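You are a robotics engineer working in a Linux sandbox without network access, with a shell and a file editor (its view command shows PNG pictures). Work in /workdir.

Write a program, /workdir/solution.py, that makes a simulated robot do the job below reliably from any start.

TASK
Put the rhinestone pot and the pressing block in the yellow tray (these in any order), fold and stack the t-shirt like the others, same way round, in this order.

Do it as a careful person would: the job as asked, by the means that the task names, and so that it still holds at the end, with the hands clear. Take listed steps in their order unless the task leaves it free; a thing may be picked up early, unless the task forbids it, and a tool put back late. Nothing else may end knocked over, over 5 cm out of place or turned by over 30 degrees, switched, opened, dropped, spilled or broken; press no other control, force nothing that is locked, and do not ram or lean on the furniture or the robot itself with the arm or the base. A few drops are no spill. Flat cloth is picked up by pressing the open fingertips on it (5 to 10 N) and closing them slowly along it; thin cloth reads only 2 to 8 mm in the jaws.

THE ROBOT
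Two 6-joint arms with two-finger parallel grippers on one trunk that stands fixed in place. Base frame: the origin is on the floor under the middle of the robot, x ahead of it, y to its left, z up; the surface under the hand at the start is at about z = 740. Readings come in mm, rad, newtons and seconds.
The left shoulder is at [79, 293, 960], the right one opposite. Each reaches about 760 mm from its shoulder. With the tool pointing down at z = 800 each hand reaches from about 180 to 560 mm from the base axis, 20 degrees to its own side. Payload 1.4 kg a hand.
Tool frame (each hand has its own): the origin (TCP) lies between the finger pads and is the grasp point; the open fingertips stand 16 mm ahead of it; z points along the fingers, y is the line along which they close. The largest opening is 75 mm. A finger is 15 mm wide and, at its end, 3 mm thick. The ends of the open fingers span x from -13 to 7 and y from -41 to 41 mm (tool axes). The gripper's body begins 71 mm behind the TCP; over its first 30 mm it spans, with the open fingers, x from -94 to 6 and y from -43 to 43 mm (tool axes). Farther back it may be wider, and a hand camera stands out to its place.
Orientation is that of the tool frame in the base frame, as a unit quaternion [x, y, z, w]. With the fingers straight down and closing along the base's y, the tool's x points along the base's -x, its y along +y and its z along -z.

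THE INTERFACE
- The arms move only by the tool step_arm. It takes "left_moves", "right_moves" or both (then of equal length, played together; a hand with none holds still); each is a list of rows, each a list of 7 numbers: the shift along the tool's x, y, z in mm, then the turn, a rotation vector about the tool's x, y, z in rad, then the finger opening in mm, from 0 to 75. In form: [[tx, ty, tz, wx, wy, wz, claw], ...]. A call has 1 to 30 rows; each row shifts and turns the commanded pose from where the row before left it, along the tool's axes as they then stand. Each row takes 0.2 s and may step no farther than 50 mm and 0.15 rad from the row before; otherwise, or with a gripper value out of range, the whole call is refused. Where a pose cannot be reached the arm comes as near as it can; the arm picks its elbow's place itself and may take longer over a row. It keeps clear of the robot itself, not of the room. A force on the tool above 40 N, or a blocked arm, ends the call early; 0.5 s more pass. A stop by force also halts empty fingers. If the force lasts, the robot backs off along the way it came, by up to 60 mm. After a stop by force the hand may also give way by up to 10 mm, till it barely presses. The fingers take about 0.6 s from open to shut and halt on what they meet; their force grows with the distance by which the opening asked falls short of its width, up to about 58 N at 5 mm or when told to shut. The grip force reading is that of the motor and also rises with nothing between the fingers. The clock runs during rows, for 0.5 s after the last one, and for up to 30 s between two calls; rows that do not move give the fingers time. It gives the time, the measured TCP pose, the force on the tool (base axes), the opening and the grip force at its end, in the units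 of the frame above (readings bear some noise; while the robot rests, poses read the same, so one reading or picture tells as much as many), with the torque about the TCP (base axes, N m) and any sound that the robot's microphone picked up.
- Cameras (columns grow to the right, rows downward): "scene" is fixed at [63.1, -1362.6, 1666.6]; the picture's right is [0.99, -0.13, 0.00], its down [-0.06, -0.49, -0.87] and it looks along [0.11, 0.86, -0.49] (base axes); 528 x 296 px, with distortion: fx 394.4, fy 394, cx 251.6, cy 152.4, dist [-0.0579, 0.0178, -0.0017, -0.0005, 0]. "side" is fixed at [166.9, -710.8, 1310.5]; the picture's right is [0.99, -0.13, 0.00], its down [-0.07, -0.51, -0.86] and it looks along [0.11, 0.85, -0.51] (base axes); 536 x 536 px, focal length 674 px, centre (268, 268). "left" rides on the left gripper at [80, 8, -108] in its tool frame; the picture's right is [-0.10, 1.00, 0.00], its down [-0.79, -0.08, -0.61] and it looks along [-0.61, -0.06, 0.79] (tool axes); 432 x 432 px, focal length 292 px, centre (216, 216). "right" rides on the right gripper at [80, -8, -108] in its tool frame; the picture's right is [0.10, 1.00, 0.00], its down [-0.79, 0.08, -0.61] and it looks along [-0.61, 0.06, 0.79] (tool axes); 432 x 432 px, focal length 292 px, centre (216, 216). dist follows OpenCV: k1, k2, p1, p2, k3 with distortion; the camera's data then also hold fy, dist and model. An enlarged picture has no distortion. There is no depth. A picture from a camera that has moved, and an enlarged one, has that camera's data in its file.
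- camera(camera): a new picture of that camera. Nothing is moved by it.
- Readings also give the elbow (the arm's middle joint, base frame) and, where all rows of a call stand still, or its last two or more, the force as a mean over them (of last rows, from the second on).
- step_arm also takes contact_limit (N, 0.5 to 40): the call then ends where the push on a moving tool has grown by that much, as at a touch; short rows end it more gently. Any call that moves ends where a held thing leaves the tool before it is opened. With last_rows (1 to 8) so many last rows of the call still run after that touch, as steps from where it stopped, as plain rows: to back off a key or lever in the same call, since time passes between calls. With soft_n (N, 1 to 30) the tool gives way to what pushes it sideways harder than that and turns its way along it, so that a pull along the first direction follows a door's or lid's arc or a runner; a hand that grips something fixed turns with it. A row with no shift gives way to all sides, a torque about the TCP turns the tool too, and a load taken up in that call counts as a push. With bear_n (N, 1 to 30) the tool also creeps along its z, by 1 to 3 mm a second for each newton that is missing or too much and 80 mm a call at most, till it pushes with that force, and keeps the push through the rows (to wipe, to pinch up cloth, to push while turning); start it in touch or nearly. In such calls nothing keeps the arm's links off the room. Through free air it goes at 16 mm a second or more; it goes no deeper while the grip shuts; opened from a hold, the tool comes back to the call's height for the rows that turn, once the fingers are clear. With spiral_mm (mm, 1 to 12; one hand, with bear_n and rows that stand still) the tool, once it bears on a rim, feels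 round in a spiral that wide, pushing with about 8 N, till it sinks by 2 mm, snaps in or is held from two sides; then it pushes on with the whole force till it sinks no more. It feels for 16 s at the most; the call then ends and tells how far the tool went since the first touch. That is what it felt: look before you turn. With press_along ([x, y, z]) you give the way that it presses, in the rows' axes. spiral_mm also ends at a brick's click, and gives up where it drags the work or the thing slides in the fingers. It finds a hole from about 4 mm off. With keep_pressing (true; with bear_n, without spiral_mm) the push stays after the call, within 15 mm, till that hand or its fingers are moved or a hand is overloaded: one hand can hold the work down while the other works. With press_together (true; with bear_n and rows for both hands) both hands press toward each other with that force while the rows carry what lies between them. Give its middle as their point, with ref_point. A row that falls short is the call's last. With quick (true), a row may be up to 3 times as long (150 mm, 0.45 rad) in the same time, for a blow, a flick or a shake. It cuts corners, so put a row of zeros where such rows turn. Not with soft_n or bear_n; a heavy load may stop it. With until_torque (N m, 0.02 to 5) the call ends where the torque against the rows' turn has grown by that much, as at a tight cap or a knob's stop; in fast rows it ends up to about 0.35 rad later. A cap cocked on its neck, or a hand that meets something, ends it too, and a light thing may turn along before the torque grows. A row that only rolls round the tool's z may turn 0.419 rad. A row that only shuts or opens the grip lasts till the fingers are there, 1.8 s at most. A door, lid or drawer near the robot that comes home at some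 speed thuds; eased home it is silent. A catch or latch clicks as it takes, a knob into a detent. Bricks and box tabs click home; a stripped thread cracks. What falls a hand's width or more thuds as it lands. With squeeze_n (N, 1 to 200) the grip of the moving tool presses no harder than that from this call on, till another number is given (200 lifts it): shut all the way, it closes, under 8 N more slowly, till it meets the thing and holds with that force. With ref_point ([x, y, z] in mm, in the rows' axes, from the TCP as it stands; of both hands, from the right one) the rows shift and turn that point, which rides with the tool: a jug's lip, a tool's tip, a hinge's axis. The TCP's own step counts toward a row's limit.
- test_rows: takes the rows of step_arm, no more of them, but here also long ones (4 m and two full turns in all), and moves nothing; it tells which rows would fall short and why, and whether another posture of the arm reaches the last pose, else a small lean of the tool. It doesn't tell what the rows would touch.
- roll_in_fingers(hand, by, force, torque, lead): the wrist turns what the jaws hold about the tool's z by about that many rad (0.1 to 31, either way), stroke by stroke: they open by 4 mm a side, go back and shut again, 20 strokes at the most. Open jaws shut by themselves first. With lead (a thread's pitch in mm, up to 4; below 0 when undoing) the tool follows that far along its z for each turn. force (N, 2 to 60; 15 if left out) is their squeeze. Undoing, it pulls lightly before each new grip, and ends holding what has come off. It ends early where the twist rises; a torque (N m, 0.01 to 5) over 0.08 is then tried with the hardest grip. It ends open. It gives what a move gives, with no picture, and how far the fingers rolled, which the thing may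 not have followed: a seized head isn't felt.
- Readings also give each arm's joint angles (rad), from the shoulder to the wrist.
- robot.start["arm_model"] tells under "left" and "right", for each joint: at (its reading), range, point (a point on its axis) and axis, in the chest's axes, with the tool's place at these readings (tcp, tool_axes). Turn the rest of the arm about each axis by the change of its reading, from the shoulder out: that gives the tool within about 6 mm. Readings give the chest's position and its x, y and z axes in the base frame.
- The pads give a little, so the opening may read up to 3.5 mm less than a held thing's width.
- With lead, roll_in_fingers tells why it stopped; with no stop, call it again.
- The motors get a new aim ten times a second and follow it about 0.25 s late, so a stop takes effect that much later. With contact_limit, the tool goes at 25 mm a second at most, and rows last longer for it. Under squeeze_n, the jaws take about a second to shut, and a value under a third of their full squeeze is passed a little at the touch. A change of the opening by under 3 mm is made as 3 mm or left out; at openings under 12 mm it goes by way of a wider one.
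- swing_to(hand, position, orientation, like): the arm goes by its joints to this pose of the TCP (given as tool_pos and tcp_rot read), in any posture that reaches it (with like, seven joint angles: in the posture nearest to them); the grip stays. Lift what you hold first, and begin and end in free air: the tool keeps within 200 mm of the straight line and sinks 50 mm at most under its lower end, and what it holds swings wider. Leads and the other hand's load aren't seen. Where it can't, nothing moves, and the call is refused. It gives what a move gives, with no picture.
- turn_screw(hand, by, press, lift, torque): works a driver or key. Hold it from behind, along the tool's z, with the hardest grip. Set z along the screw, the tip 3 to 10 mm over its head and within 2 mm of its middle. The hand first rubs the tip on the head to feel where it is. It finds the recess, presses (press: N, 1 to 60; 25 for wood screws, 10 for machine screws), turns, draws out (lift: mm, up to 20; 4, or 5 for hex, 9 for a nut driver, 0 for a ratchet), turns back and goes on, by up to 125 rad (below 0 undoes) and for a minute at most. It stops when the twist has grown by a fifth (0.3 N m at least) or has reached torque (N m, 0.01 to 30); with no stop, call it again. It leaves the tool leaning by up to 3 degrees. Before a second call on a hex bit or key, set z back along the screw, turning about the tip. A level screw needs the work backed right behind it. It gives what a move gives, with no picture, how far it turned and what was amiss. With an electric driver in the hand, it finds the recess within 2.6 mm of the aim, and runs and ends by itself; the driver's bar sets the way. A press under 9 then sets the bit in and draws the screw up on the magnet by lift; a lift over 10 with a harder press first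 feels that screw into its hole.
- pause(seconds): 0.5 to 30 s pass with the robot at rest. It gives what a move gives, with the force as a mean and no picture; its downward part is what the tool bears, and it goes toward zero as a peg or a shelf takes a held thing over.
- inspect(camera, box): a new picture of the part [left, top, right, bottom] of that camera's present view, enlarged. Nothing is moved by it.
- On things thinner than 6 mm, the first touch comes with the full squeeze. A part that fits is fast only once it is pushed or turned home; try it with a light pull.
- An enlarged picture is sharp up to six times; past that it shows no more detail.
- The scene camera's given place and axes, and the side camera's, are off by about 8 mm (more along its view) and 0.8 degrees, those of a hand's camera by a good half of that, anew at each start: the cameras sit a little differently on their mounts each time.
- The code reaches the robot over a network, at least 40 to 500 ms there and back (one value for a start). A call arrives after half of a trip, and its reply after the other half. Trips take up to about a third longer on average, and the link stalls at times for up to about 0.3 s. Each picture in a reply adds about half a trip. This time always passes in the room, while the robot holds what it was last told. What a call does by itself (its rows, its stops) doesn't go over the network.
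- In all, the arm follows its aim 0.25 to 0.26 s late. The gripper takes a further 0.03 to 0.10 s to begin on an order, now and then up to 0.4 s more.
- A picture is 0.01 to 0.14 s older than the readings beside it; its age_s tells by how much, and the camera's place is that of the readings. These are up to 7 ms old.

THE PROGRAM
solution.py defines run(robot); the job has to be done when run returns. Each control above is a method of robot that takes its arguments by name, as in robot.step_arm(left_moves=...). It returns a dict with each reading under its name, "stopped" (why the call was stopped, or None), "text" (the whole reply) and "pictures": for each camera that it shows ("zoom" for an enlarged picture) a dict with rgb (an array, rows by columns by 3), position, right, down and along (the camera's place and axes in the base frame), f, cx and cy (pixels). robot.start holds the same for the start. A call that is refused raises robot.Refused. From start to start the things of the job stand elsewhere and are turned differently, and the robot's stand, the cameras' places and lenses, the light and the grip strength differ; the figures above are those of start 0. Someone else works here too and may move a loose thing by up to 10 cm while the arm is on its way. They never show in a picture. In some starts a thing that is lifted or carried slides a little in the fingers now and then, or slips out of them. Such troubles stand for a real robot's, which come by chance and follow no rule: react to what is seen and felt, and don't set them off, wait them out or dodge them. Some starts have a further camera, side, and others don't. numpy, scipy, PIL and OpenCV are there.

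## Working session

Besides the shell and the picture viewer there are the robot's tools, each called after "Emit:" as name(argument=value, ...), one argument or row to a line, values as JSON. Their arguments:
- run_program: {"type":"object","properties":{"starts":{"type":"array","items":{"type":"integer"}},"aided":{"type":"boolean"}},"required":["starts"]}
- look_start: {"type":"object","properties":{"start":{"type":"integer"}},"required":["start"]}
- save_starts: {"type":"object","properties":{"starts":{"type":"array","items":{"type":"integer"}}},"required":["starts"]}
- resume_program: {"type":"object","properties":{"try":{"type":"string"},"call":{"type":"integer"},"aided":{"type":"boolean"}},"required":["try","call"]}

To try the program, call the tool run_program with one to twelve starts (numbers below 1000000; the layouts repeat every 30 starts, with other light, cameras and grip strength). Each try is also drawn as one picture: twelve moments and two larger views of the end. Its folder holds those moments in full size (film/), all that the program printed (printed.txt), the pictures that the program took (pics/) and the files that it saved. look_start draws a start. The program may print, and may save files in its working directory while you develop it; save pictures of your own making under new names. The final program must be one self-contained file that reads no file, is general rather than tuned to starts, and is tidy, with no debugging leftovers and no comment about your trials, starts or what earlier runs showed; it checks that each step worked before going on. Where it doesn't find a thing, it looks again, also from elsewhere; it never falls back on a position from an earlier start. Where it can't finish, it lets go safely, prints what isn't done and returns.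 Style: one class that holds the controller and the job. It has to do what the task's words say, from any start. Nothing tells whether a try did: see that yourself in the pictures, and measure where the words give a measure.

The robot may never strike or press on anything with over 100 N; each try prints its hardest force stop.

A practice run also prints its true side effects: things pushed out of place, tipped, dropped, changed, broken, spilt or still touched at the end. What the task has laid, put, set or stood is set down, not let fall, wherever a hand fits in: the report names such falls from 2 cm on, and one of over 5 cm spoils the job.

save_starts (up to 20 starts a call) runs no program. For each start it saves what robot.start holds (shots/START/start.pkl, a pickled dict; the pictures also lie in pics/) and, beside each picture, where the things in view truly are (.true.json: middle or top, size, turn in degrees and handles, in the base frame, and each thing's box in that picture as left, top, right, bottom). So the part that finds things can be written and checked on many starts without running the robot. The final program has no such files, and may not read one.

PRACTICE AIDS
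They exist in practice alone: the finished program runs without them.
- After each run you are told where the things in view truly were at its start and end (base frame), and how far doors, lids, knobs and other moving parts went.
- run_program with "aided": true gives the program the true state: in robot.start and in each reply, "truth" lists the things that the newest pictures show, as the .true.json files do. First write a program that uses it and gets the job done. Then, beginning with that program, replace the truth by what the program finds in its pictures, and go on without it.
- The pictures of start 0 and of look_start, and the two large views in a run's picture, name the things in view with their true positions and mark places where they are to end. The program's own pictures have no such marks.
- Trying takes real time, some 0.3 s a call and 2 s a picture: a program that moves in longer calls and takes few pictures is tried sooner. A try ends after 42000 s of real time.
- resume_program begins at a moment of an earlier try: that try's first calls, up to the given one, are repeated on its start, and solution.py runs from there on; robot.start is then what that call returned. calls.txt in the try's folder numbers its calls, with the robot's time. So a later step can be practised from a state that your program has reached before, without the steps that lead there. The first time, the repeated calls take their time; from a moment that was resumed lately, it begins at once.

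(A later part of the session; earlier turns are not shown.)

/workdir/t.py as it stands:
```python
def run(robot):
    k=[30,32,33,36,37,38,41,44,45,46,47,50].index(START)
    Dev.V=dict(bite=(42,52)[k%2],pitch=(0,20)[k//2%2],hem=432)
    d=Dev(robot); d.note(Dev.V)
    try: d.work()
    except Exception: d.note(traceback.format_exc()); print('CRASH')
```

View /workdir/v.png

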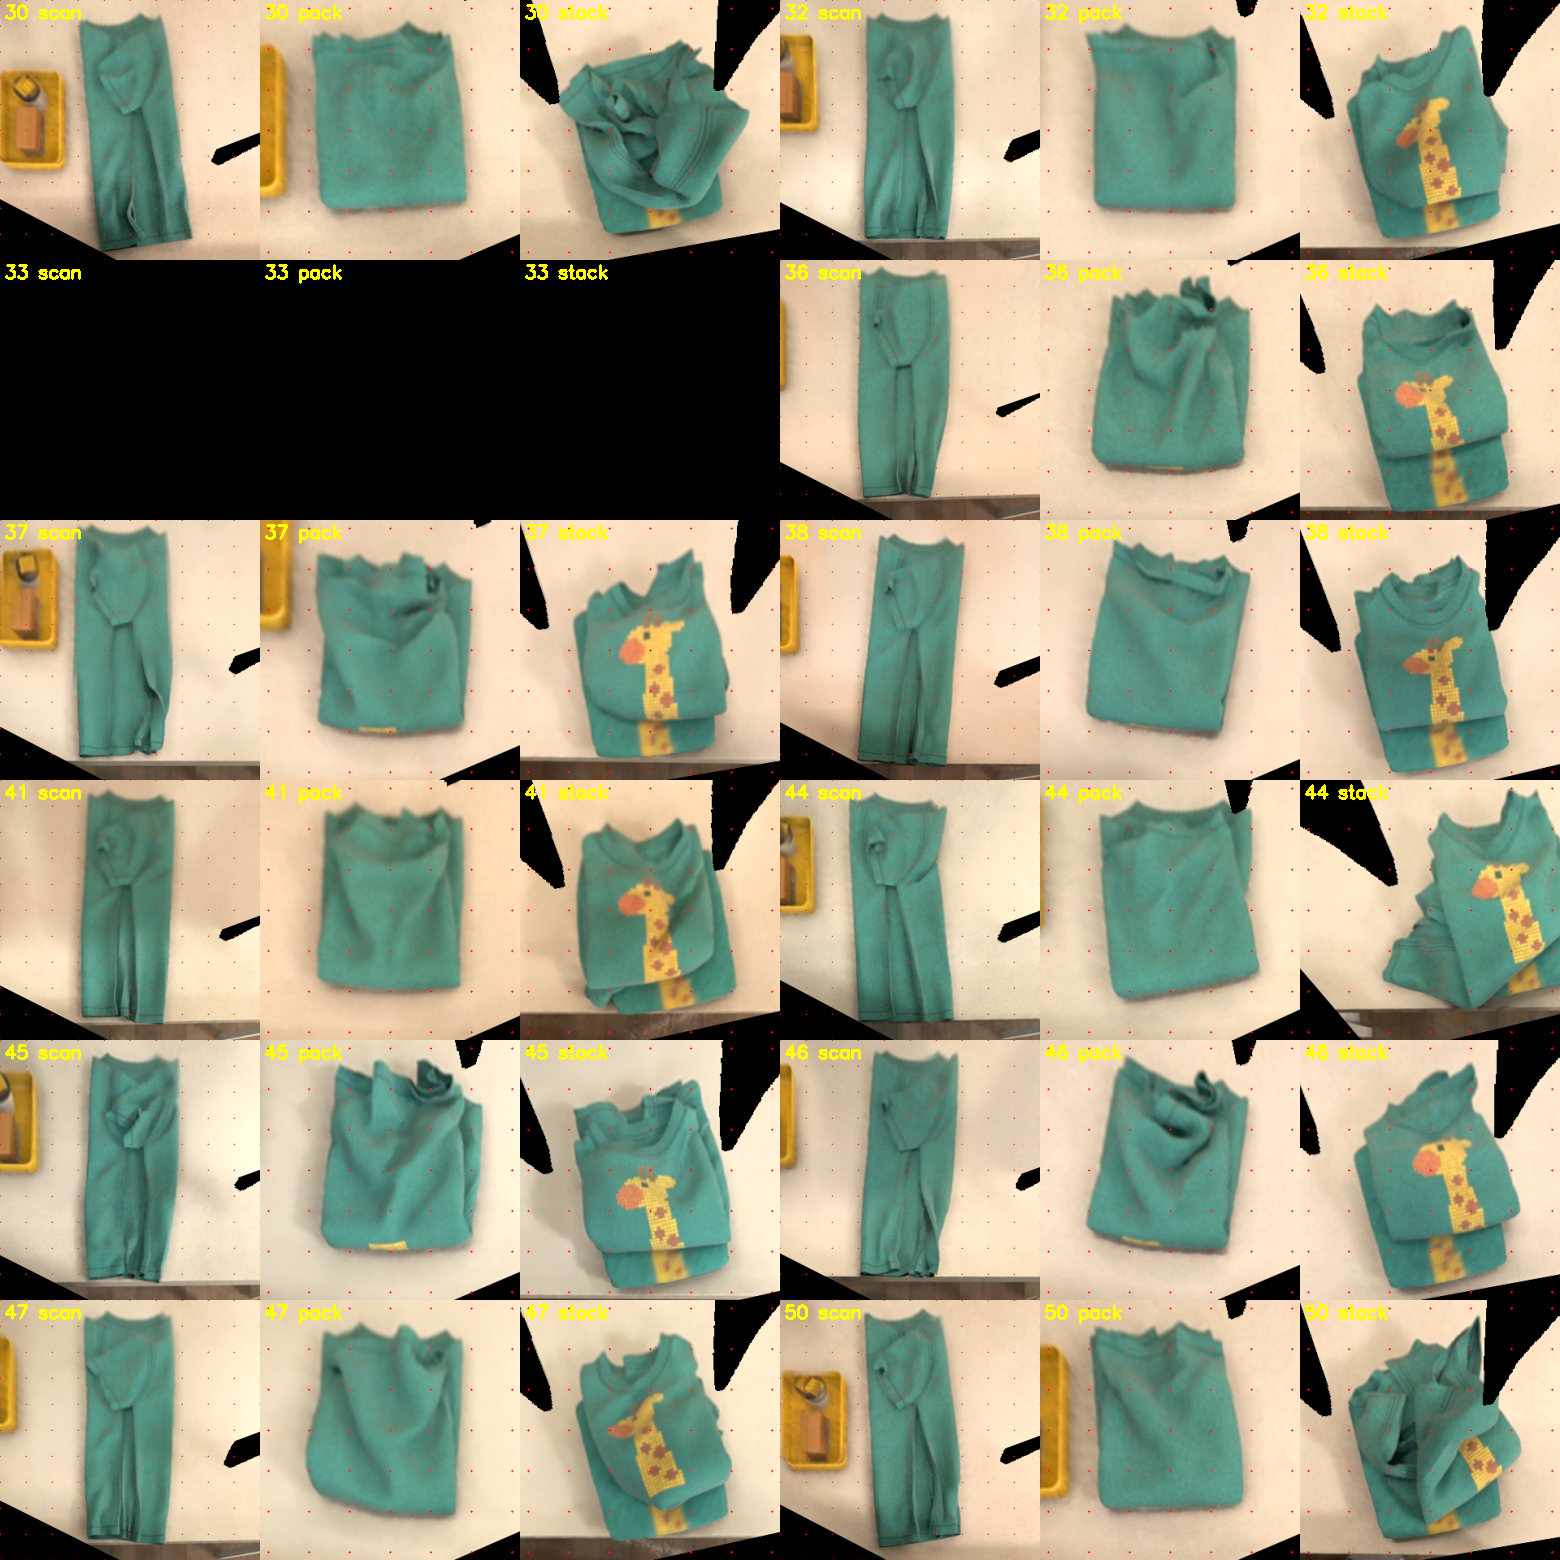

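```bash
cd /workdir && ls && wc -l job.py dev.py t.py old/*.py && cat job.py | sed -n 1,420p
```

```text
a1.py
a2.py
a3.py
a4.py
a5.py
b1.py
c1.py
c2.py
c3.py
c4.py
cal.pkl
cal.py
cal2.py
chk.py
col.pkl
core.py
core_v1.py
dev.py
dry.py
e1.py
e2.py
e3.py
ev.py
fitcol.py
fitcol2.py
job.py
kin.py
kp.py
lay.py
lib.py
m0.png
m15.png
mont.py
o1.py
o2.py
o3.py
off.py
old
pics
piles.pkl
queue.txt
runs
sh.py
shots
show.py
solution.py
st.py
start0
t.py
t_fold1.py
t_full11.py
tips.py
tops.py
v.png
vis.py
  1070 job.py
    67 dev.py
     6 t.py
   470 old/core.py
    62 old/dev.py
  1021 old/job_017.py
  1057 old/job_018.py
   126 old/lib.py
    82 old/t.py
  3961 total
"""Puts the rhinestone pot and the pressing block in the tray, then folds the t-shirt and stacks it.

Both sides of the shirt are folded in and the hem is laid over the collar. The packet is spun round on
the table, hung from its fold and laid on the pile, which brings the collar to the top. That takes both
hands, so the pile is slid to where both reach and slid back afterwards.

Lengths are in mm. A pose on the table is (x, y, angle); a shirt's angle points toward its collar.
"""
from contextlib import suppress

import cv2
import numpy as np
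from numpy import radians as rad
from scipy.optimize import least_squares
from scipy.spatial import cKDTree
from scipy.spatial.transform import Rotation

HANDS = ("left", "right")
SIDE = {"left": 1, "right": -1}
OTHER = {"left": "right", "right": "left"}
JOINTS = [0, 1, 3, 4, 5, 6]
UP = np.array([0.0, 0.0, 1.0])
TABLE = 740.0
PILE_TOP = TABLE + 42
TIP = np.array([-3.0, 0.0, 16.0])
ELBOW = 0.55
LAG = np.array([0.004, 0.014, 0.014, 0.010, 0.012, 0.011])
STIFFNESS = np.array([80.0, 80.0, 80.0, 10.0, 10.0, 10.0])
FINGERTIPS = np.array([[4.5, -39.3, 16.0], [4.5, 39.3, 16.0]])
# Spheres that cover an arm: link (upper arm, forearm, wrist, tool), centre and radius; the last two are the fingers.
HULL = np.array([(0, 200, 0, 0, 45), (0, 275, 0, 0, 65), (1, 58, -45, 0, 65), (1, 145, -25, 0, 38), (1, 200, -11, 0, 40),
                 (1, 245, 0, 0, 51), (2, 31, 3, 0, 45), (2, 95, -22, 0, 38), (3, -45, 0, -154, 35), (3, -45, 0, -110, 33),
                 (3, -80, -42, -64, 18), (3, -80, 42, -64, 18), (3, -8, -50, -66, 18), (3, -8, 50, -66, 18),
                 (3, 20, 0, -118, 14), (3, 55, 0, -118, 14), (3, 90, 0, -118, 20), (3, -30, 0, -35, 24), (3, -3, 0, 0, 20)])


def mirrored(half):
    return np.vstack([half, np.array(half)[::-1] * [1, -1]]).astype(float)


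def oblong(length, width):
    return mirrored([(-length / 2, width / 2), (length / 2, width / 2)])


SHIRT = mirrored([(0, 167), (262, 167), (247, 206), (337, 262), (347, 257), (382, 198), (409, 142), (440, 66),
                  (452, 54), (441, 35), (436, 15)])
FOLDED = mirrored([(-112, 84), (-40, 91), (95, 92), (103, 66), (113, 54), (103, 35), (98, 15)])
LID = 21 * np.c_[np.cos(rad(np.arange(0, 360, 15))), np.sin(rad(np.arange(0, 360, 15)))]
# What is looked for: its colour, its outline and holes from above, between which heights, and the angles to try.
LOOKS = dict(shirt=("teal", [SHIRT], (3, 3), np.arange(-30, 31, 5)),
             pile=("teal", [FOLDED], (10, 32), np.arange(-45, 46, 5)),
             stack=("teal", [FOLDED], (10, 56), np.arange(-45, 46, 5)),
             tray=("yellow", [oblong(170, 110)], (4, 24), np.arange(-90, 90, 3)),
             pot=("dark", [LID, oblong(28, 28)], (31, 33), np.arange(0, 90, 10)),
             block=("brown", [oblong(75, 36)], (9, 26), np.arange(-90, 90, 5)))
# What goes in the tray: half length and half width, and its place along the tray.
LOOSE = dict(pot=(np.array([21.0, 21.0]), 46), block=(np.array([37.5, 18.0]), -28))
TRAY = np.array([85.0, 55.0])
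# How far from the shirt's middle the side folds run, at the hem and at the shoulder.
CREASE = np.array([95.0, 86.0])


def rot(vector):
    return cv2.Rodrigues(np.asarray(vector, float))[0]


def rotvec(matrix):
    return Rotation.from_matrix(matrix).as_rotvec()


def norm(vector):
    return float(np.linalg.norm(vector))


def heading(angle):
    return np.array([np.cos(angle), np.sin(angle), 0.0])


def bearing(vector):
    return float(np.arctan2(vector[1], vector[0]))


def wrap(angle, period=2 * np.pi):
    return (angle + period / 2) % period - period / 2


def tool(yaw=0.0, tilt=0.0, roll=0.0):
    """Fingers down and rolled, then leant by tilt so that they point toward the bearing yaw."""
    return rot(yaw * UP) @ rot([0, -tilt, 0]) @ rot(roll * UP) @ np.diag([-1.0, 1.0, -1.0])


def blend(a, b, share):
    return a @ rot(rotvec(a.T @ b) * share)


def placed(points, pose):
    """Plane points given in the frame pose = (x, y, angle), in the base frame."""
    return np.asarray(points, float) @ rot(pose[2] * UP)[:2, :2].T + pose[:2]


def local(points, pose):
    return (np.asarray(points, float)[..., :2] - pose[:2]) @ rot(pose[2] * UP)[:2, :2]


def block_gap(block, points):
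    """Distances of points from a block (pose, half sizes, top), and the ways in which they grow."""
    pose, half, top = block
    flat = local(points, pose)
    beyond = np.c_[np.abs(flat) - half, points[:, 2] - top]
    away = np.where(beyond.max(1, keepdims=True) > 0, np.maximum(beyond, 0), beyond == beyond.max(1, keepdims=True))
    away /= np.linalg.norm(away, axis=1)[:, None]
    return (away * beyond).sum(1), (away * np.c_[np.sign(flat), np.ones(len(flat))]) @ rot(pose[2] * UP).T


def outline_points(polygon):
    """Points a millimetre apart along a clockwise polygon, with their outward normals."""
    points, normals = [], []
    for a, b in zip(polygon, np.roll(polygon, -1, 0)):
        n = int(norm(b - a)) + 1
        points.append(a + (b - a) * ((np.arange(n) + 0.5) / n)[:, None])
        normals.append(np.tile([a[1] - b[1], b[0] - a[0]], (n, 1)) / norm(b - a))
    return np.vstack(points), np.vstack(normals)


def align(edge, polygon, pose, limit=np.inf):
    """The pose at which the polygon, as far to the left as limit, best fits edge points with their normals."""
    points, normals = outline_points(polygon)
    points, normals = points[points[:, 1] < limit], normals[points[:, 1] < limit]
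    tree = cKDTree(np.c_[points, 30 * normals])
    for gate in (45, 35, 25, 18, 14, 12):
        distance, index = tree.query(np.c_[local(edge, pose), 30 * local(edge[:, 2:], pose * [0, 0, 1])])
        seen, index = edge[distance < gate], index[distance < gate]
        if len(seen) < 60:
            raise RuntimeError("the cloth does not lie where it should")
        pose = least_squares(lambda x: ((local(seen, x) - points[index]) * normals[index]).sum(1), pose,
                             loss="cauchy", f_scale=gate / 6, x_scale=[1, 1, 0.005]).x
    return pose


def border(edge, pose, axis, sign, near, span, gate=45):
    """Where the side that faces one way of an axis of pose lies at both ends of a span (at near, if unseen)."""
    points, normals = local(edge, pose), local(edge[:, 2:], pose * [0, 0, 1])
    share = (points[:, 1 - axis] - span[0]) / (span[1] - span[0])
    use = (sign * normals[:, axis] > 0.7) & (share > 0) & (share < 1) & (np.abs(points[:, axis] - near) < gate)
    if use.sum() < 20:
        return np.full(2, float(near))
    share, value = share[use], points[use, axis]
    return least_squares(lambda x: np.r_[x[0] * (1 - share) + x[1] * share - value, 0.3 * (x[1] - x[0])],
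                         [np.median(value)] * 2, loss="soft_l1", f_scale=3).x


def fit_folded(edge, pose, length):
    """For folded cloth whose lower edge has its middle about at pose: that pose, the cloth's length,
    and where its left and right sides lie at both ends."""
    edge = edge[(np.abs(local(edge, pose) - [length / 2, 0]) < [length / 2 + 60, 135]).all(1)]
    if len(edge) < 200:
        raise RuntimeError("the t-shirt does not lie where it should")
    turn = np.angle(np.sum(((edge[:, 2] + 1j * edge[:, 3]) * np.exp(-1j * pose[2])) ** 4)) / 4
    pose = np.r_[placed([length / 2, 0], pose) - length / 2 * heading(pose[2] + turn)[:2], pose[2] + turn]
    for gate in (60, 35, 35):
        sides = np.array([border(edge, pose, 1, side, 90 * side, (10, length - 20), gate) for side in (1, -1)])
        lower = border(edge, pose, 0, -1, 0, (-70, 70), gate)
        turn = (np.diff(sides.mean(0)) * length - np.diff(lower) * 140)[0] / (length ** 2 + 140 ** 2)
        pose = np.r_[placed([lower.mean(), sides.mean() - turn * length / 2], pose), pose[2] + turn]
    return pose, float(np.percentile(local(edge, pose)[:, 0], 96)), sides


def project(view, points):
    q = (points - view["position"]) @ view["axes"]
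    depth = np.where(q[..., 2:] > 1, q[..., 2:], np.nan)
    return view["centre"] + view["f"] * q[..., :2] / depth


def ground(view, pixels, z):
    rays = np.c_[(pixels - view["centre"]) / view["f"], np.ones(len(pixels))] @ view["axes"].T
    return view["position"] + rays * ((z - view["position"][2]) / np.minimum(rays[:, 2], -1e-3))[:, None]


def tealness(rgb):
    return (rgb[..., 1] - rgb[..., 0]) / (rgb[..., 1] + rgb[..., 0] + 12)


class Job:
    def __init__(self, robot):
        self.robot = robot
        self.now = robot.start
        self.model, self.error, self.aim, self.joints, self.drag, self.width = ({} for _ in range(6))
        self.hidden, self.seen, self.shirt = {}, {}, None
        self.blocks = dict(stand=(np.zeros(3), (158, 450), 880), table=(np.zeros(3), (2000, 2000), TABLE))
        for hand in HANDS:
            self.load_model(hand, robot.start["arm_model"][hand])
            self.blocks[hand] = np.r_[self.model[hand]["points"][0, :2], 0], (58, 50), 970
            self.error[hand] = np.zeros(12)
            self.width[hand] = min(75.0, self.now[hand + "_width"])
            self.resync(hand)

    # ---- kinematics

    def load_model(self, hand, model):
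        chest = np.array(self.now["chest position"])
        axes = np.array(model["axis"])[JOINTS]
        limits = np.array(model["range"])[JOINTS] + [0.05, -0.05]
        limits[2, 0] = ELBOW
        self.model[hand] = dict(
            at=np.array(model["at"])[JOINTS], limits=limits, points=np.array(model["point"])[JOINTS] + chest,
            axes=axes / np.linalg.norm(axes, axis=1)[:, None], tcp=np.array(model["tcp"]) + chest,
            tool=Rotation.from_matrix(np.array(model["tool_axes"]).T).as_matrix())

    def forward(self, hand, q):
        """TCP, tool axes, joint places and joint axes at the angles q."""
        m = self.model[hand]
        turn, shift, points, axes = np.eye(3), np.zeros(3), [], []
        for point, axis, angle in zip(m["points"], m["axes"], q - m["at"]):
            points.append(turn @ point + shift)
            axes.append(turn @ axis)
            turn = turn @ rot(axis * angle)
            shift = points[-1] - turn @ point
        return turn @ m["tcp"] + shift, turn @ m["tool"], np.array(points), np.array(axes)

    def fingertips(self, hand, q):
        """Where the middle between the fingertips truly is at the readings q, and the tool's axes."""
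        p, axes = self.forward(hand, q + self.error[hand][:6])[:2]
        return p + axes @ TIP, axes

    def read_joints(self, hand):
        return np.array(self.now[hand + "_joint angles"])[JOINTS]

    def pose(self, hand):
        return self.fingertips(hand, self.read_joints(hand))

    def goal(self, hand):
        return self.fingertips(hand, self.joints[hand])

    def arrange(self, wishes, seeds=None, firm=1.0, turning=25.0, level=0.0):
        """Joints that put the fingertips at the wished places, clear of everything, with the tool
        turned as nearly as wished; and by how many mm that fails."""
        q = {**self.joints, **(seeds or {})}
        link, radius = HULL[:, 0].astype(int), HULL[:, 4]
        moved = np.arange(6) <= np.array([1, 2, 3, 5])[link][:, None]
        low, high = np.vstack([self.model[hand]["limits"] for hand in HANDS]).T
        free = np.repeat([hand in wishes for hand in HANDS], 6)
        x = np.clip(np.r_[q["left"], q["right"]], low, high)
        for _ in range(80):
            rows, wants, centres, rates, fault = [], [], [], [], 0.0
            for n, hand in enumerate(HANDS):
                p, axes, points, spins = self.forward(hand, x[6 * n:6 * n + 6] + self.error[hand][:6])
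                own = np.eye(12)[6 * n:6 * n + 6]
                along = points[2:5] - points[1:4]
                along /= np.linalg.norm(along, axis=1)[:, None]
                frames = np.r_[np.stack([along, np.cross(spins[1:4], along), spins[1:4]], -1), [axes]]
                centre = np.einsum("kij,kj->ki", frames[link], HULL[:, 1:4]) + np.r_[points[1:4], [p]][link]
                rate = np.einsum("kji,jm->kim", np.cross(spins, centre[:, None] - points) * moved[..., None], own)
                centres.append(centre)
                rates.append(rate)
                if hand not in wishes:
                    continue
                tip = p + axes @ TIP
                miss = wishes[hand][0] - tip
                rows += [firm * np.cross(spins, tip - points).T @ own, turning * spins.T @ own,
                         level * np.cross(spins, axes[:, 1]).T[2:] @ own]
                wants += [firm * miss, turning * rotvec(wishes[hand][1] @ axes.T), [-level * axes[2, 1]]]
                fault = max(fault, firm * norm(miss))
                for name, block in self.blocks.items():
                    gap, away = block_gap(block, centre)
                    lack = np.where(np.arange(len(gap)) < len(gap) - 2 * (name != "stand"), radius + 12 - gap, 0)
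                    rows.append(np.einsum("ki,kim->km", away, rate)[lack > 0])
                    wants.append(lack[lack > 0])
                    fault = max(fault, lack.max())
            apart = centres[0][:, None] - centres[1]
            distance = np.linalg.norm(apart, axis=-1)
            lack = radius[:, None] + radius + 22 - distance
            i, j = np.nonzero(lack > 0)
            rows.append(np.einsum("ki,kim->km", apart[i, j] / distance[i, j, None], rates[0][i] - rates[1][j]))
            wants.append(lack[i, j])
            jac, want = np.vstack(rows), np.concatenate(wants)
            fault = max(fault, lack.max())
            slope = jac.T @ want
            jac = jac * (free & ~((x <= low) & (slope < 0)) & ~((x >= high) & (slope > 0)))
            step = np.linalg.solve(jac.T @ jac + (400 + 250 * firm * fault) * np.eye(12), jac.T @ want)
            x, before = np.clip(x + step * 0.12 / max(0.12, np.abs(step).max()), low, high), x
            if norm(x - before) < 4e-4:
                break
        return {hand: x[6 * n:6 * n + 6] for n, hand in enumerate(HANDS) if hand in wishes}, fault

    def home(self, hands):
        return {hand: self.model[hand]["at"] for hand in hands}

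    # ---- moving

    def resync(self, hand):
        self.joints[hand] = self.read_joints(hand)
        self.aim[hand] = self.forward(hand, self.joints[hand])[:2]
        self.drag[hand] = np.zeros(6)

    def anchor(self, hand):
        """After a move that was cut short, make the commanded pose a known one again."""
        self.resync(hand)
        like = list(self.now[hand + "_joint angles"])
        like[3] = max(like[3], ELBOW)
        with suppress(self.robot.Refused):
            self.now = self.robot.swing_to(hand=hand, position=list(self.now[hand + "_tool_pos"]),
                                           orientation=list(self.now[hand + "_tcp_rot"]), like=like)
        self.joints[hand] = self.read_joints(hand)

    def send(self, tracks, **options):
        """Play (joints, opening, push) samples, with joint friction and give fed forward; False if stopped."""
        poses = {}
        for hand, track in tracks.items():
            poses[hand] = [(*self.aim[hand], self.width[hand])]
            for q, width, push in track:
                self.drag[hand] = np.clip(self.drag[hand] + (q - self.joints[hand]) / 0.006, -1, 1)
                self.joints[hand] = q
                p, axes, points, spins = self.forward(hand, q)
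                torque = np.cross(spins, p + axes @ TIP - points) @ (-push * UP) / 1000
                aim = q + LAG * self.drag[hand] + torque / STIFFNESS
                limits = self.model[hand]["limits"] + [-0.04, 0.04]
                poses[hand].append((*self.forward(hand, np.clip(aim, *limits.T))[:2], width))
            self.aim[hand], self.width[hand] = poses[hand][-1][:2], poses[hand][-1][2]
        rows = {hand: [] for hand in tracks}
        count = len(next(iter(tracks.values())))
        for i in range(count):
            legs = {hand: (path[i], path[i + 1]) for hand, path in poses.items()}
            parts = 1 + int(max(max(norm(b[0] - a[0]) / 49, norm(rotvec(a[1].T @ b[1])) / 0.147)
                                for a, b in legs.values()))
            for hand, (a, b) in legs.items():
                turn = rotvec(a[1].T @ b[1]) / parts
                for k in range(parts):
                    shift = (a[1] @ rot(turn * k)).T @ (b[0] - a[0]) / parts
                    rows[hand].append([float(x) for x in (*shift, *turn, np.clip(b[2], 0, 75))])
        for first in range(0, len(next(iter(rows.values()))), 30):
            self.now = self.robot.step_arm(**{hand + "_moves": rows[hand][first:first + 30] for hand in rows}, **options)
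            stopped = self.now["stopped"]
            if stopped or "short by" in self.now["text"]:
                self.note("TROUBLE", self.now["text"])  # dev
                for hand in rows:
                    self.anchor(hand)
                if stopped or count == 1:
                    return not stopped
                reached = np.argmin([sum(norm(track[i][0] - self.joints[hand]) for hand, track in tracks.items())
                                     for i in range(count)])
                return self.send({hand: track[min(reached + 2, count - 1):] for hand, track in tracks.items()}, **options)
        return True

    def follow(self, paths, level=0.0, **options):
        """Run along (fingertip place, axes, opening, push) samples, one per row."""
        tracks, q = {hand: [] for hand in paths}, None
        for samples in zip(*paths.values()):
            wishes = dict(zip(paths, samples))
            q, fault = self.arrange(wishes, q, level=level)
            if fault > 5: self.note("FAULT", round(fault), [w[0].round() for w in wishes.values()])  # dev
            for hand, wish in wishes.items():
                tracks[hand].append((q[hand], *wish[2:]))
        return self.send(tracks, **options)

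    def line(self, targets, step=30.0, rows=1, rest=0, push=(0.0, 0.0), **options):
        """Straight lines to (fingertip place, axes, opening); None keeps a part as it is."""
        ends = {}
        for hand, target in targets.items():
            start = (*self.goal(hand), self.width[hand])
            end = [a if b is None else b for a, b in zip(start, target)]
            ends[hand] = start, end
            rows = max(rows, int(norm(end[0] - start[0]) / step) + 1, int(norm(rotvec(start[1].T @ end[1])) / 0.11) + 1)
        shares = np.r_[np.arange(1, rows + 1) / rows, np.ones(rest)]
        return self.follow({
            hand: [(a[0] + (b[0] - a[0]) * t, blend(a[1], b[1], t), a[2] + (b[2] - a[2]) * t,
                    push[0] + (push[1] - push[0]) * t) for t in shares] for hand, (a, b) in ends.items()}, **options)

    def shift(self, hands, by, back=0.0, **options):
        """Move the hands by a vector, and back along their fingers."""
        return self.line({hand: (self.goal(hand)[0] + by - back * self.goal(hand)[1][:, 2], None, None)
                          for hand in hands}, **options)

    def jaws(self, hands, opening, **options):
        return self.line({hand: (None, None, opening) for hand in hands}, **options)

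    def travel(self, targets, rest=2):
        """Move through free air by the joints, giving way where the arms would come too close."""
        wishes = {hand: (np.array(p, float), axes) for hand, (p, axes, _) in targets.items()}
        ends, fault = self.arrange(wishes, self.home(wishes))
        if fault > 5: self.note("FAULT goal", round(fault), [w[0].round() for w in wishes.values()])  # dev
        for _ in range(3):
            rows = 1 + int(max(max(np.abs(q - self.joints[hand]).max() / 0.12,
                                   norm(wishes[hand][0] - self.goal(hand)[0]) / 42) for hand, q in ends.items()))
            tracks, q = {hand: [] for hand in ends}, None
            for t in np.r_[np.arange(1, rows + 1) / rows, np.ones(rest)]:
                between = {hand: self.joints[hand] + (end - self.joints[hand]) * t for hand, end in ends.items()}
                q, fault = self.arrange({hand: self.fingertips(hand, between[hand]) for hand in ends}, q or between, 0.15)
                if fault > 10: self.note("FAULT way", round(fault))  # dev
                for hand, (_, _, opening) in targets.items():
                    tracks[hand].append((q[hand] if t < 1 else ends[hand], opening, 0.0))
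            if self.send(tracks):
                return
            self.shift(ends, 40 * UP)
        raise RuntimeError("an arm's way is blocked")

    def park(self, *hands):
        for hand in hands:
            place = np.array([260.0, 400.0 * SIDE[hand] - 50, 945.0])
            if self.goal(hand)[0][2] < 880:
                self.shift([hand], (900 - self.goal(hand)[0][2]) * UP)
            if norm(self.goal(hand)[0] - place) > 20:
                self.travel({hand: (place, tool(), 75.0)}, rest=0)

    # ---- seeing

    def look(self, hand):
        return self.view(hand, self.robot.camera(camera=hand)["pictures"][hand])

    def peek(self, hand, target, yaw=None, height=1130.0):
        """The views (one, or none if out of reach) that have the table point target ahead of the fingers."""
        self.park(OTHER[hand])
        if yaw is None:
            yaw = bearing(target[:2] - self.model[hand]["points"][0, :2]) / 2
        for z in np.arange(height, 940, -20.0):
            for tilt in rad([0, 8, 16, 24]):
                axes = tool(yaw, tilt)
                sight = axes @ [-0.36, 0, 0.93]
                p = np.r_[target[:2], TABLE] + sight * (z - TABLE) / sight[2] - axes @ ([80, 0, -108] - TIP)
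                if p[0] > 215 and self.arrange({hand: (p, axes)}, self.home([hand]), turning=200)[1] < 1:
                    self.travel({hand: (p, axes, 75.0)})
```

```bash
cd /workdir && sed -n 420,760p job.py
```

```text
                    self.travel({hand: (p, axes, 75.0)})
                    return [self.look(hand)]
        return []

    def view(self, hand, picture):
        """A hand camera's picture with the camera's place in the tool frame, as it is read."""
        p = np.array(self.now[hand + "_tool_pos"])
        axes = Rotation.from_quat(self.now[hand + "_tcp_rot"]).as_matrix()
        view = dict(hand=hand, q=self.read_joints(hand), f=picture["f"],
                    rgb=cv2.GaussianBlur(picture["rgb"].astype(np.float32), (0, 0), 0.8),
                    centre=np.array([picture["cx"], picture["cy"]]) - 0.5,
                    mount=axes.T @ (picture["position"] - p),
                    mount_axes=axes.T @ np.array([picture[k] for k in ("right", "down", "along")]).T)
        return self.locate(view, self.error[hand])

    def mounted(self, view, error):
        return dict(view, position=view["mount"] + view["mount_axes"] @ error[6:9],
                    axes=view["mount_axes"] @ rot(error[9:]))

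    def locate(self, view, error):
        p, axes = self.forward(view["hand"], view["q"] + error[:6])[:2]
        view = self.mounted(view, error)
        return dict(view, position=p + axes @ view["position"], axes=axes @ view["axes"])

    def find_fingers(self, views):
        """The pixels that the open gripper hides in every view, and its two fingertips."""
        score = np.max([np.maximum(v["rgb"].max(-1) / (0.62 * np.percentile(v["rgb"][..., 1], 90)),
                                   tealness(v["rgb"]) / 0.1) for v in views], 0)
        mask = cv2.morphologyEx((score < 1).astype(np.uint8), cv2.MORPH_OPEN, np.ones((2, 2)))
        mask[:150] = 0
        labels = cv2.connectedComponents(mask)[1]
        tips = []
        for left, right in ((90, 216), (216, 340)):
            count = np.bincount(labels[260:300, left:right].ravel())
            count[0] = 0
            ys, xs = np.nonzero(labels[:300, left:right] == count.argmax())
            tips.append((xs[ys < ys.min() + 4].mean() + left, ys.min()))
        return cv2.dilate(mask, np.ones((7, 7))) > 0, np.array(tips)

    def cloth_edges(self, view):
        """Pixels where cloth ends against the table, and pixels just outside them."""
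        rgb = view["rgb"]
        mask = cv2.morphologyEx((tealness(rgb) > 0.09).astype(np.uint8), cv2.MORPH_OPEN, np.ones((3, 3)))
        found = [np.zeros((0, 4))]
        for contour in cv2.findContours(mask, cv2.RETR_EXTERNAL, cv2.CHAIN_APPROX_NONE)[0]:
            if len(contour) > 60:
                c = contour[:, 0].astype(float)
                along = np.roll(c, -3, 0) - np.roll(c, 3, 0)
                out = along[:, ::-1] * [-1, 1] / (np.linalg.norm(along, axis=1)[:, None] + 1e-9)
                probe = np.round(c + 5 * out).astype(int)
                inside = (probe >= 0).all(1) & (probe < mask.shape[::-1]).all(1)
                c, out, (x, y) = c[inside], out[inside], probe[inside].T
                free = ~self.hidden[view["hand"]][y, x] & (rgb[y, x, 0] > 0.5 * np.median(rgb[..., 1][mask > 0]))
                found.append(np.c_[c + 0.6 * out, c + 2 * out][free])
        return np.split(np.vstack(found), 2, axis=1)

    def paint(self, view, colour):
        """+1 for the pixels of that colour, -1 for the others, 0 for those that can't tell."""
        rgb, seen = view["rgb"], ~self.hidden[view["hand"]]
        teal = tealness(rgb) > 0.1
        bare = rgb[seen & ~teal]
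        r, g, b = np.moveaxis(rgb / np.median(bare[bare[:, 1] >= np.percentile(bare[:, 1], 30)], 0), -1, 0)
        warm, ruddy = r - b > 0.25 * r + 0.02, r - g > 0.38 * (r - b)
        if colour == "dark":
            shade = r / (cv2.morphologyEx(r, cv2.MORPH_CLOSE, np.ones((25, 25))) + 0.01)
            vote = np.where(teal, -1, np.clip((0.68 - shade) / 0.15, -1, 1))
        elif colour == "yellow":
            vote = np.where(warm, 1.0 - ruddy, np.where((r < 0.4) & ~teal, 0, -1))
        else:
            vote = np.where(teal if colour == "teal" else warm & ruddy, 1, -1)
        return (vote * seen).astype(np.float32)

    def match(self, views, name, near=None, radius=0.0):
        """The pose at which the thing's outline best fits the views, and how well (1 at best)."""
        colour, polygons, heights, angles = LOOKS[name]
        cell = 5.0 if colour == "teal" else 2.0
        xs, ys = np.arange(100, 900, cell), np.arange(-850, 700, cell)
        grid = np.stack([*np.meshgrid(xs, ys, indexing="ij"), np.full((len(xs), len(ys)), TABLE)], -1)
        total, count = np.zeros((2, len(xs), len(ys)), np.float32)
        for view in views:
            paint = self.paint(view, colour)
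            vote = np.min([cv2.remap(paint, np.nan_to_num(project(view, grid + z * UP), nan=-9).astype(np.float32),
                                     None, cv2.INTER_LINEAR) for z in heights], 0)
            total, count = total + vote, count + np.abs(vote)
        seen = total / np.maximum(count, 1)
        middle = (polygons[0].min(0) + polygons[0].max(0)) / 2
        half = int(np.linalg.norm(polygons[0] - middle, axis=1).max() / cell) + 8
        best = (-np.inf, None)
        for angle in rad(angles):
            shape = np.zeros((2 * half + 1,) * 2, np.uint8)
            corners = [placed(polygon - middle, np.array([0, 0, angle])) / cell + half for polygon in polygons]
            cv2.fillPoly(shape, [np.round(c[:, ::-1] * 16).astype(np.int32) for c in corners], 1, shift=4)
            around = cv2.dilate(shape, np.ones((9, 9))) - shape
            kernel = (shape / shape.sum() - around / around.sum()) / 2
            score = cv2.filter2D(seen, -1, kernel.astype(np.float32), borderType=cv2.BORDER_CONSTANT)
            if near is not None:
                score[np.linalg.norm(grid[..., :2] - near[:2], axis=-1) > radius] = -1
            at = np.unravel_index(score.argmax(), score.shape)
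            if score[at] > best[0]:
                best = score[at], np.r_[placed(-middle, np.r_[grid[at][:2], angle]), angle]
        self.note("match", name, best[1][:2].round(), np.degrees(best[1][2]).round(), round(float(best[0]), 2))  # dev
        return best[1], float(best[0])

    def rim(self, views, low, high):
        """Points and outward normals of the cloth's outline; its edges reach from height low to high."""
        found = [np.zeros((0, 4))]
        for view in views:
            edge, outside = self.cloth_edges(view)
            out = (ground(view, outside, low) - ground(view, edge, low))[:, :2]
            near, far = ground(view, edge, low)[:, :2], ground(view, edge, high)[:, :2]
            averted = ((near - view["position"][:2]) * out).sum(1, keepdims=True) > 0
            found.append(np.c_[np.where(averted, far, near), out / np.linalg.norm(out, axis=1)[:, None]])
        return np.vstack(found)

    def calibrate(self, views, tips, shirt):
        """Fit joint offsets, camera mounts and the shirt's pose to its outline in all views."""
        points, normals = outline_points(SHIRT)
        tree = cKDTree(np.c_[points, 30 * normals])
        edges = [[e[::max(1, len(e) // 90)] for e in self.cloth_edges(v)] for v in views]
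        spread = np.r_[rad([0.7, 0.8, 1.2, 2.5, 2.0, 3.0]), 3, 3, 8, rad([0.5, 0.5, 0.5])]
        spread = np.r_[spread, spread, 60, 60, 0.15]

        def unpack(x):
            x = x * spread
            errors = dict(left=x[:12], right=x[12:24])
            return errors, shirt + x[24:], [self.locate(v, errors[v["hand"]]) for v in views]

        def pair(x, gate):
            _, pose, located = unpack(x)
            pairs = []
            for view, (edge, outside) in zip(located, edges):
                a, b = (local(ground(view, e, TABLE + 3), pose) for e in (edge, outside))
                distance, index = tree.query(np.c_[a, 30 * (b - a) / np.linalg.norm(b - a, axis=1)[:, None]])
                pairs.append((edge[distance < gate], index[distance < gate]))
            return pairs

        def misfit(x, pairs):
            errors, pose, located = unpack(x)
            gaps = []
            for view, (edge, index) in zip(located, pairs):
                seen = ground(view, edge, TABLE + 3)
                gap = ((local(seen, pose) - points[index]) * normals[index]).sum(1)
                gaps.append(gap * view["f"] / np.linalg.norm(seen - view["position"], axis=1))
            return np.concatenate(gaps), errors

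        def residual(x, pairs, scale):
            gaps, errors = misfit(x, pairs)
            parts = [x, np.sign(gaps) * np.sqrt(np.log1p((gaps / scale) ** 2)) * 0.6]
            for hand in tips:
                view = self.mounted(next(v for v in views if v["hand"] == hand), errors[hand])
                parts.append((project(view, FINGERTIPS) - tips[hand]).ravel() / 1.2)
            return np.concatenate(parts)

        x = np.zeros(27)
        for gate, scale in ((70, 15), (50, 10), (35, 6), (25, 3), (18, 2), (15, 1.5)):
            pairs = pair(x, gate)
            x = least_squares(residual, x, args=(pairs, scale), max_nfev=5).x
        self.error, pose, _ = unpack(x)
        return pose, float(np.median(np.abs(misfit(x, pairs)[0])))

    def survey(self):
        """Find the flat shirt, and learn from it where the hands and their cameras truly are."""
        views = [self.view(hand, self.robot.start["pictures"][hand]) for hand in HANDS]
        for x, y in ((300, -50), (360, -130), (360, 30)):
            self.travel({"left": ([x, y + 250, 985], tool(rad(-25)), 75), "right": ([x, y - 250, 985], tool(rad(15)), 75)})
            views += [self.look(hand) for hand in HANDS]
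            for hand in HANDS:
                self.hidden[hand] = self.find_fingers([v for v in views if v["hand"] == hand])[0]
            shirt, score = self.match(views, "shirt")
            if score < 0.3:
                continue
            tips = {}
            for hand, side in SIDE.items():
                for u, v, yaw, z in ((250, 170, 15, 1130), (150, 120, -75, 1050), (330, 60, -35, 1100), (290, 190, -20, 980)):
                    views += self.peek(hand, placed([u, side * v], shirt), rad(yaw * side), z)
                self.hidden[hand], tips[hand] = self.find_fingers([v for v in views if v["hand"] == hand])
            self.shirt, misfit = self.calibrate(views, tips, shirt)
            self.note("shirt", self.shirt.round(3), "misfit", round(misfit, 2))  # dev
            if misfit < 2:
                return
        raise RuntimeError("the t-shirt was not found")

    def seek(self, name, hand, spots, radius, height, good):
        """Look at one spot after the other till the thing is found, then at the thing itself from a height."""
        for spot in spots:
            views = self.peek(hand, spot)
            pose, score = self.match(views, name, spot, radius)
            if score > 0.28 and (score < good + 0.1 or norm(pose[:2] - spot[:2]) > 70):
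                views = self.peek(hand, pose, height=height)
                pose, score = self.match(views, name, pose, 110)
            if score > good:
                return pose, views
        raise RuntimeError(f"the {name} was not found")

    def find(self, name):
        """The tray or one of the loose things."""
        spots = [placed(spot, self.shirt) for spot in ((180, 330), (100, 470), (100, 200), (330, 430), (320, 150))]
        self.seen[name] = self.seek(name, "left", [self.seen.get(name, spots[0]), *spots], 260, 1020, 0.5)[0]

    def find_pile(self, name, spots, radius):
        """The pose of the pile, or of the stack that it is with the t-shirt on it, and its outline."""
        pose, views = self.seek(name, "right", spots, radius, 1130, 0.42)
        self.mosaic(views, pose, PILE_TOP + 10 + 20 * (name == "stack"), 200, name)  # dev
        edge = self.rim(views, *(TABLE + np.array(LOOKS[name][2]) - 2))
        return align(edge, FOLDED, pose), edge

    # ---- the tray

    def in_tray(self, name):
        corners = oblong(*2 * LOOSE[name][0]) if name == "block" else LID
        return (np.abs(local(placed(corners, self.seen[name]), self.seen["tray"])) < TRAY - 2).all()

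    def slot(self, name, height):
        return np.r_[placed([LOOSE[name][1], 0], self.seen["tray"]), TABLE + height]

    def strain(self, place, axes):
        """By how many mm and degrees the left hand falls short of a pose."""
        q, fault = self.arrange({"left": (place, axes)}, self.home(["left"]), turning=200)
        return fault + np.degrees(norm(rotvec(self.fingertips("left", q["left"])[1].T @ axes)))

    def plan_grip(self, name, opening):
        """Tool axes to take the thing with, clear of its neighbours, and axes to set it down with."""
        thing, tray = self.seen[name], self.seen["tray"]
        place = np.r_[thing[:2], TABLE + 8]
        near = [(pose, LOOSE[other][0], TABLE + 37) for other, pose in self.seen.items() if other in LOOSE and other != name]
        near += [(np.r_[placed([0, side * (TRAY[1] - 3)], tray), tray[2]], (TRAY[0], 3), TABLE + 24) for side in (1, -1)]
        near += [(np.r_[placed([side * (TRAY[0] - 3), 0], tray), tray[2]], (3, TRAY[1]), TABLE + 24) for side in (1, -1)]
        fingers = np.array([(x, side * (opening / 2 + 4), z) for side in (1, -1)
                            for x, z in ((10, 0), (-10, 0), (-27, -18), (-44, -36))])
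        takes = thing[2] + rad([0, 180]) if name == "block" else rad(np.arange(-120, 121, 30))
        puts = tray[2] + rad([0, 180] if name == "block" else [0, 25, -25, 180])
        options = []
        for tilt in rad([10, 20, 0, 30, -10, -20]):
            cost, put = min((self.strain(self.slot(name, 12), tool(yaw, tilt)) + 0.1 * k, yaw) for k, yaw in enumerate(puts))
            for yaw in takes:
                axes = tool(yaw, tilt)
                room = min(block_gap(block, place + fingers @ axes.T)[0].min() for block in near)
                options.append((cost + self.strain(place, axes) + max(0, 14 - room) + abs(tilt - 0.2) + abs(wrap(yaw - put)) / 3,
                                axes, tool(put, tilt)))
        self.note("grip cost", round(min(o[0] for o in options), 1))  # dev
        return min(options, key=lambda option: option[0])[1:]

    def carries(self, name):
        return abs(self.now["left_width"] - 2 * LOOSE[name][0][1]) < 8

    def settle(self, place, **options):
        """Bring the left fingertips to a place, and make up for what they stay off it."""
        done = self.line({"left": (place, None, None)}, step=12, rest=2, **options)
        off = place - self.pose("left")[0]
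        return done and (norm(off) < 4 or self.shift(["left"], np.clip(off, -8, 8) * 0.7, rest=2))

    def let_go(self, opening):
        self.jaws(["left"], opening, rest=1)
        self.shift(["left"], 45 * UP, step=15)
        self.shift(["left"], 60 * UP)

    def move_to_tray(self, name):
        """One attempt; whatever goes wrong, the hand ends open above the table."""
        opening = 2 * LOOSE[name][0][1] + 28
        for _ in range(4):
            before = self.seen[name]
            take, put = self.plan_grip(name, opening)
            self.travel({"left": (np.r_[before[:2], TABLE + 100], take, 75.0)})
            pose, score = self.match([self.look("left")], name, before, 130)
            if score < 0.45:
                return
            self.seen[name] = pose
            if norm(pose[:2] - before[:2]) < 20 and (name == "pot" or abs(wrap(pose[2] - before[2], np.pi)) < 0.2):
                break
        else:
            return
        if name == "block":
            take = rot(wrap(pose[2] - before[2], np.pi) * UP) @ take
        place = np.r_[pose[:2], TABLE + 9]
        self.line({"left": (place + 45 * UP, take, opening)}, step=20, rest=2)
        pose, score = self.match([self.look("left")], name, pose, 130)
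        if score > 0.35 and norm(pose[:2] - place[:2]) > 14:
            return self.shift(["left"], 60 * UP)
        if not self.settle(place) or self.pose("left")[0][2] > place[2] + 9:
            return self.let_go(opening)
        self.jaws(["left"], 0.0, rest=2, squeeze_n=16)
        self.shot("take", place, 150)  # dev
        height = self.pose("left")[0][2] - TABLE
        if not self.carries(name) or not self.shift(["left"], 44 * UP, step=15, rest=1):
            return self.let_go(opening)
        tray = self.seen["tray"]
        for _ in range(3):
            if not self.line({"left": (self.slot(name, height + 44), put, None)}, step=20, rest=2) or not self.carries(name):
                return self.let_go(opening)
            view = [self.look("left")]
            pose, score = self.match(view, "tray", tray, 140)
            if score < max(0.25, self.match(view, "tray", self.seen["tray"], 12)[1] + 0.15):
                break
            self.seen["tray"] = pose
            put = rot(wrap(pose[2] - tray[2], np.pi) * UP) @ put
            tray = pose
        self.settle(self.slot(name, height + 30))
        self.line({"left": (self.slot(name, height + 2), None, None)}, step=8, rest=2)
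        if self.pose("left")[0][2] > TABLE + height + 16:
            self.shift(["left"], 45 * UP, step=15)
            self.line({"left": (place + 44 * UP, take, None)}, step=20)
            self.settle(place)
        self.shot("put", self.slot(name, 0), 150)  # dev
        self.let_go(opening - 10)

    def fill_tray(self):
        for _ in range(9):
            for name in ("tray", *LOOSE):
                self.find(name)
            left = [name for name in LOOSE if not self.in_tray(name)]
            if not left:
                return
            self.move_to_tray(left[0])
        raise RuntimeError(f"the {left[0]} would not go in the tray")

    def tray_edge(self):
        return placed(oblong(*2 * TRAY), self.seen["tray"])[:, 1].min()

    # ---- the shirt

    def holds(self, hand):
        return self.now[hand + "_width"] > 0.9

    def pinch(self, grips, opening):
        """Pinch cloth by its edge. grips gives each hand's (place for the inner finger, outward
        direction, tool axes); returns where the inner fingers came down."""
        caught, hands = {}, list(grips)
        middle = np.mean([grip[0] for grip in grips.values()], 0)
        for deeper in (0, 12, 24):
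            spots = {hand: grips[hand][0] + grips[hand][1] * (opening / 2 - deeper)
                     + np.clip(middle - grips[hand][0], -50, 50) * deeper / 120 for hand in hands}
            q = self.arrange({hand: (np.r_[spots[hand], TABLE + 3], grips[hand][2]) for hand in hands},
                             self.home(hands), level=300)[0]
            axes = {hand: self.fingertips(hand, q[hand])[1] for hand in hands}

            def at(height):
                return {hand: (np.r_[spots[hand], TABLE + height + 10 * abs(axes[hand][2, 0])], axes[hand], opening)
                        for hand in hands}

            if deeper:
                self.line(at(35), step=15)
```

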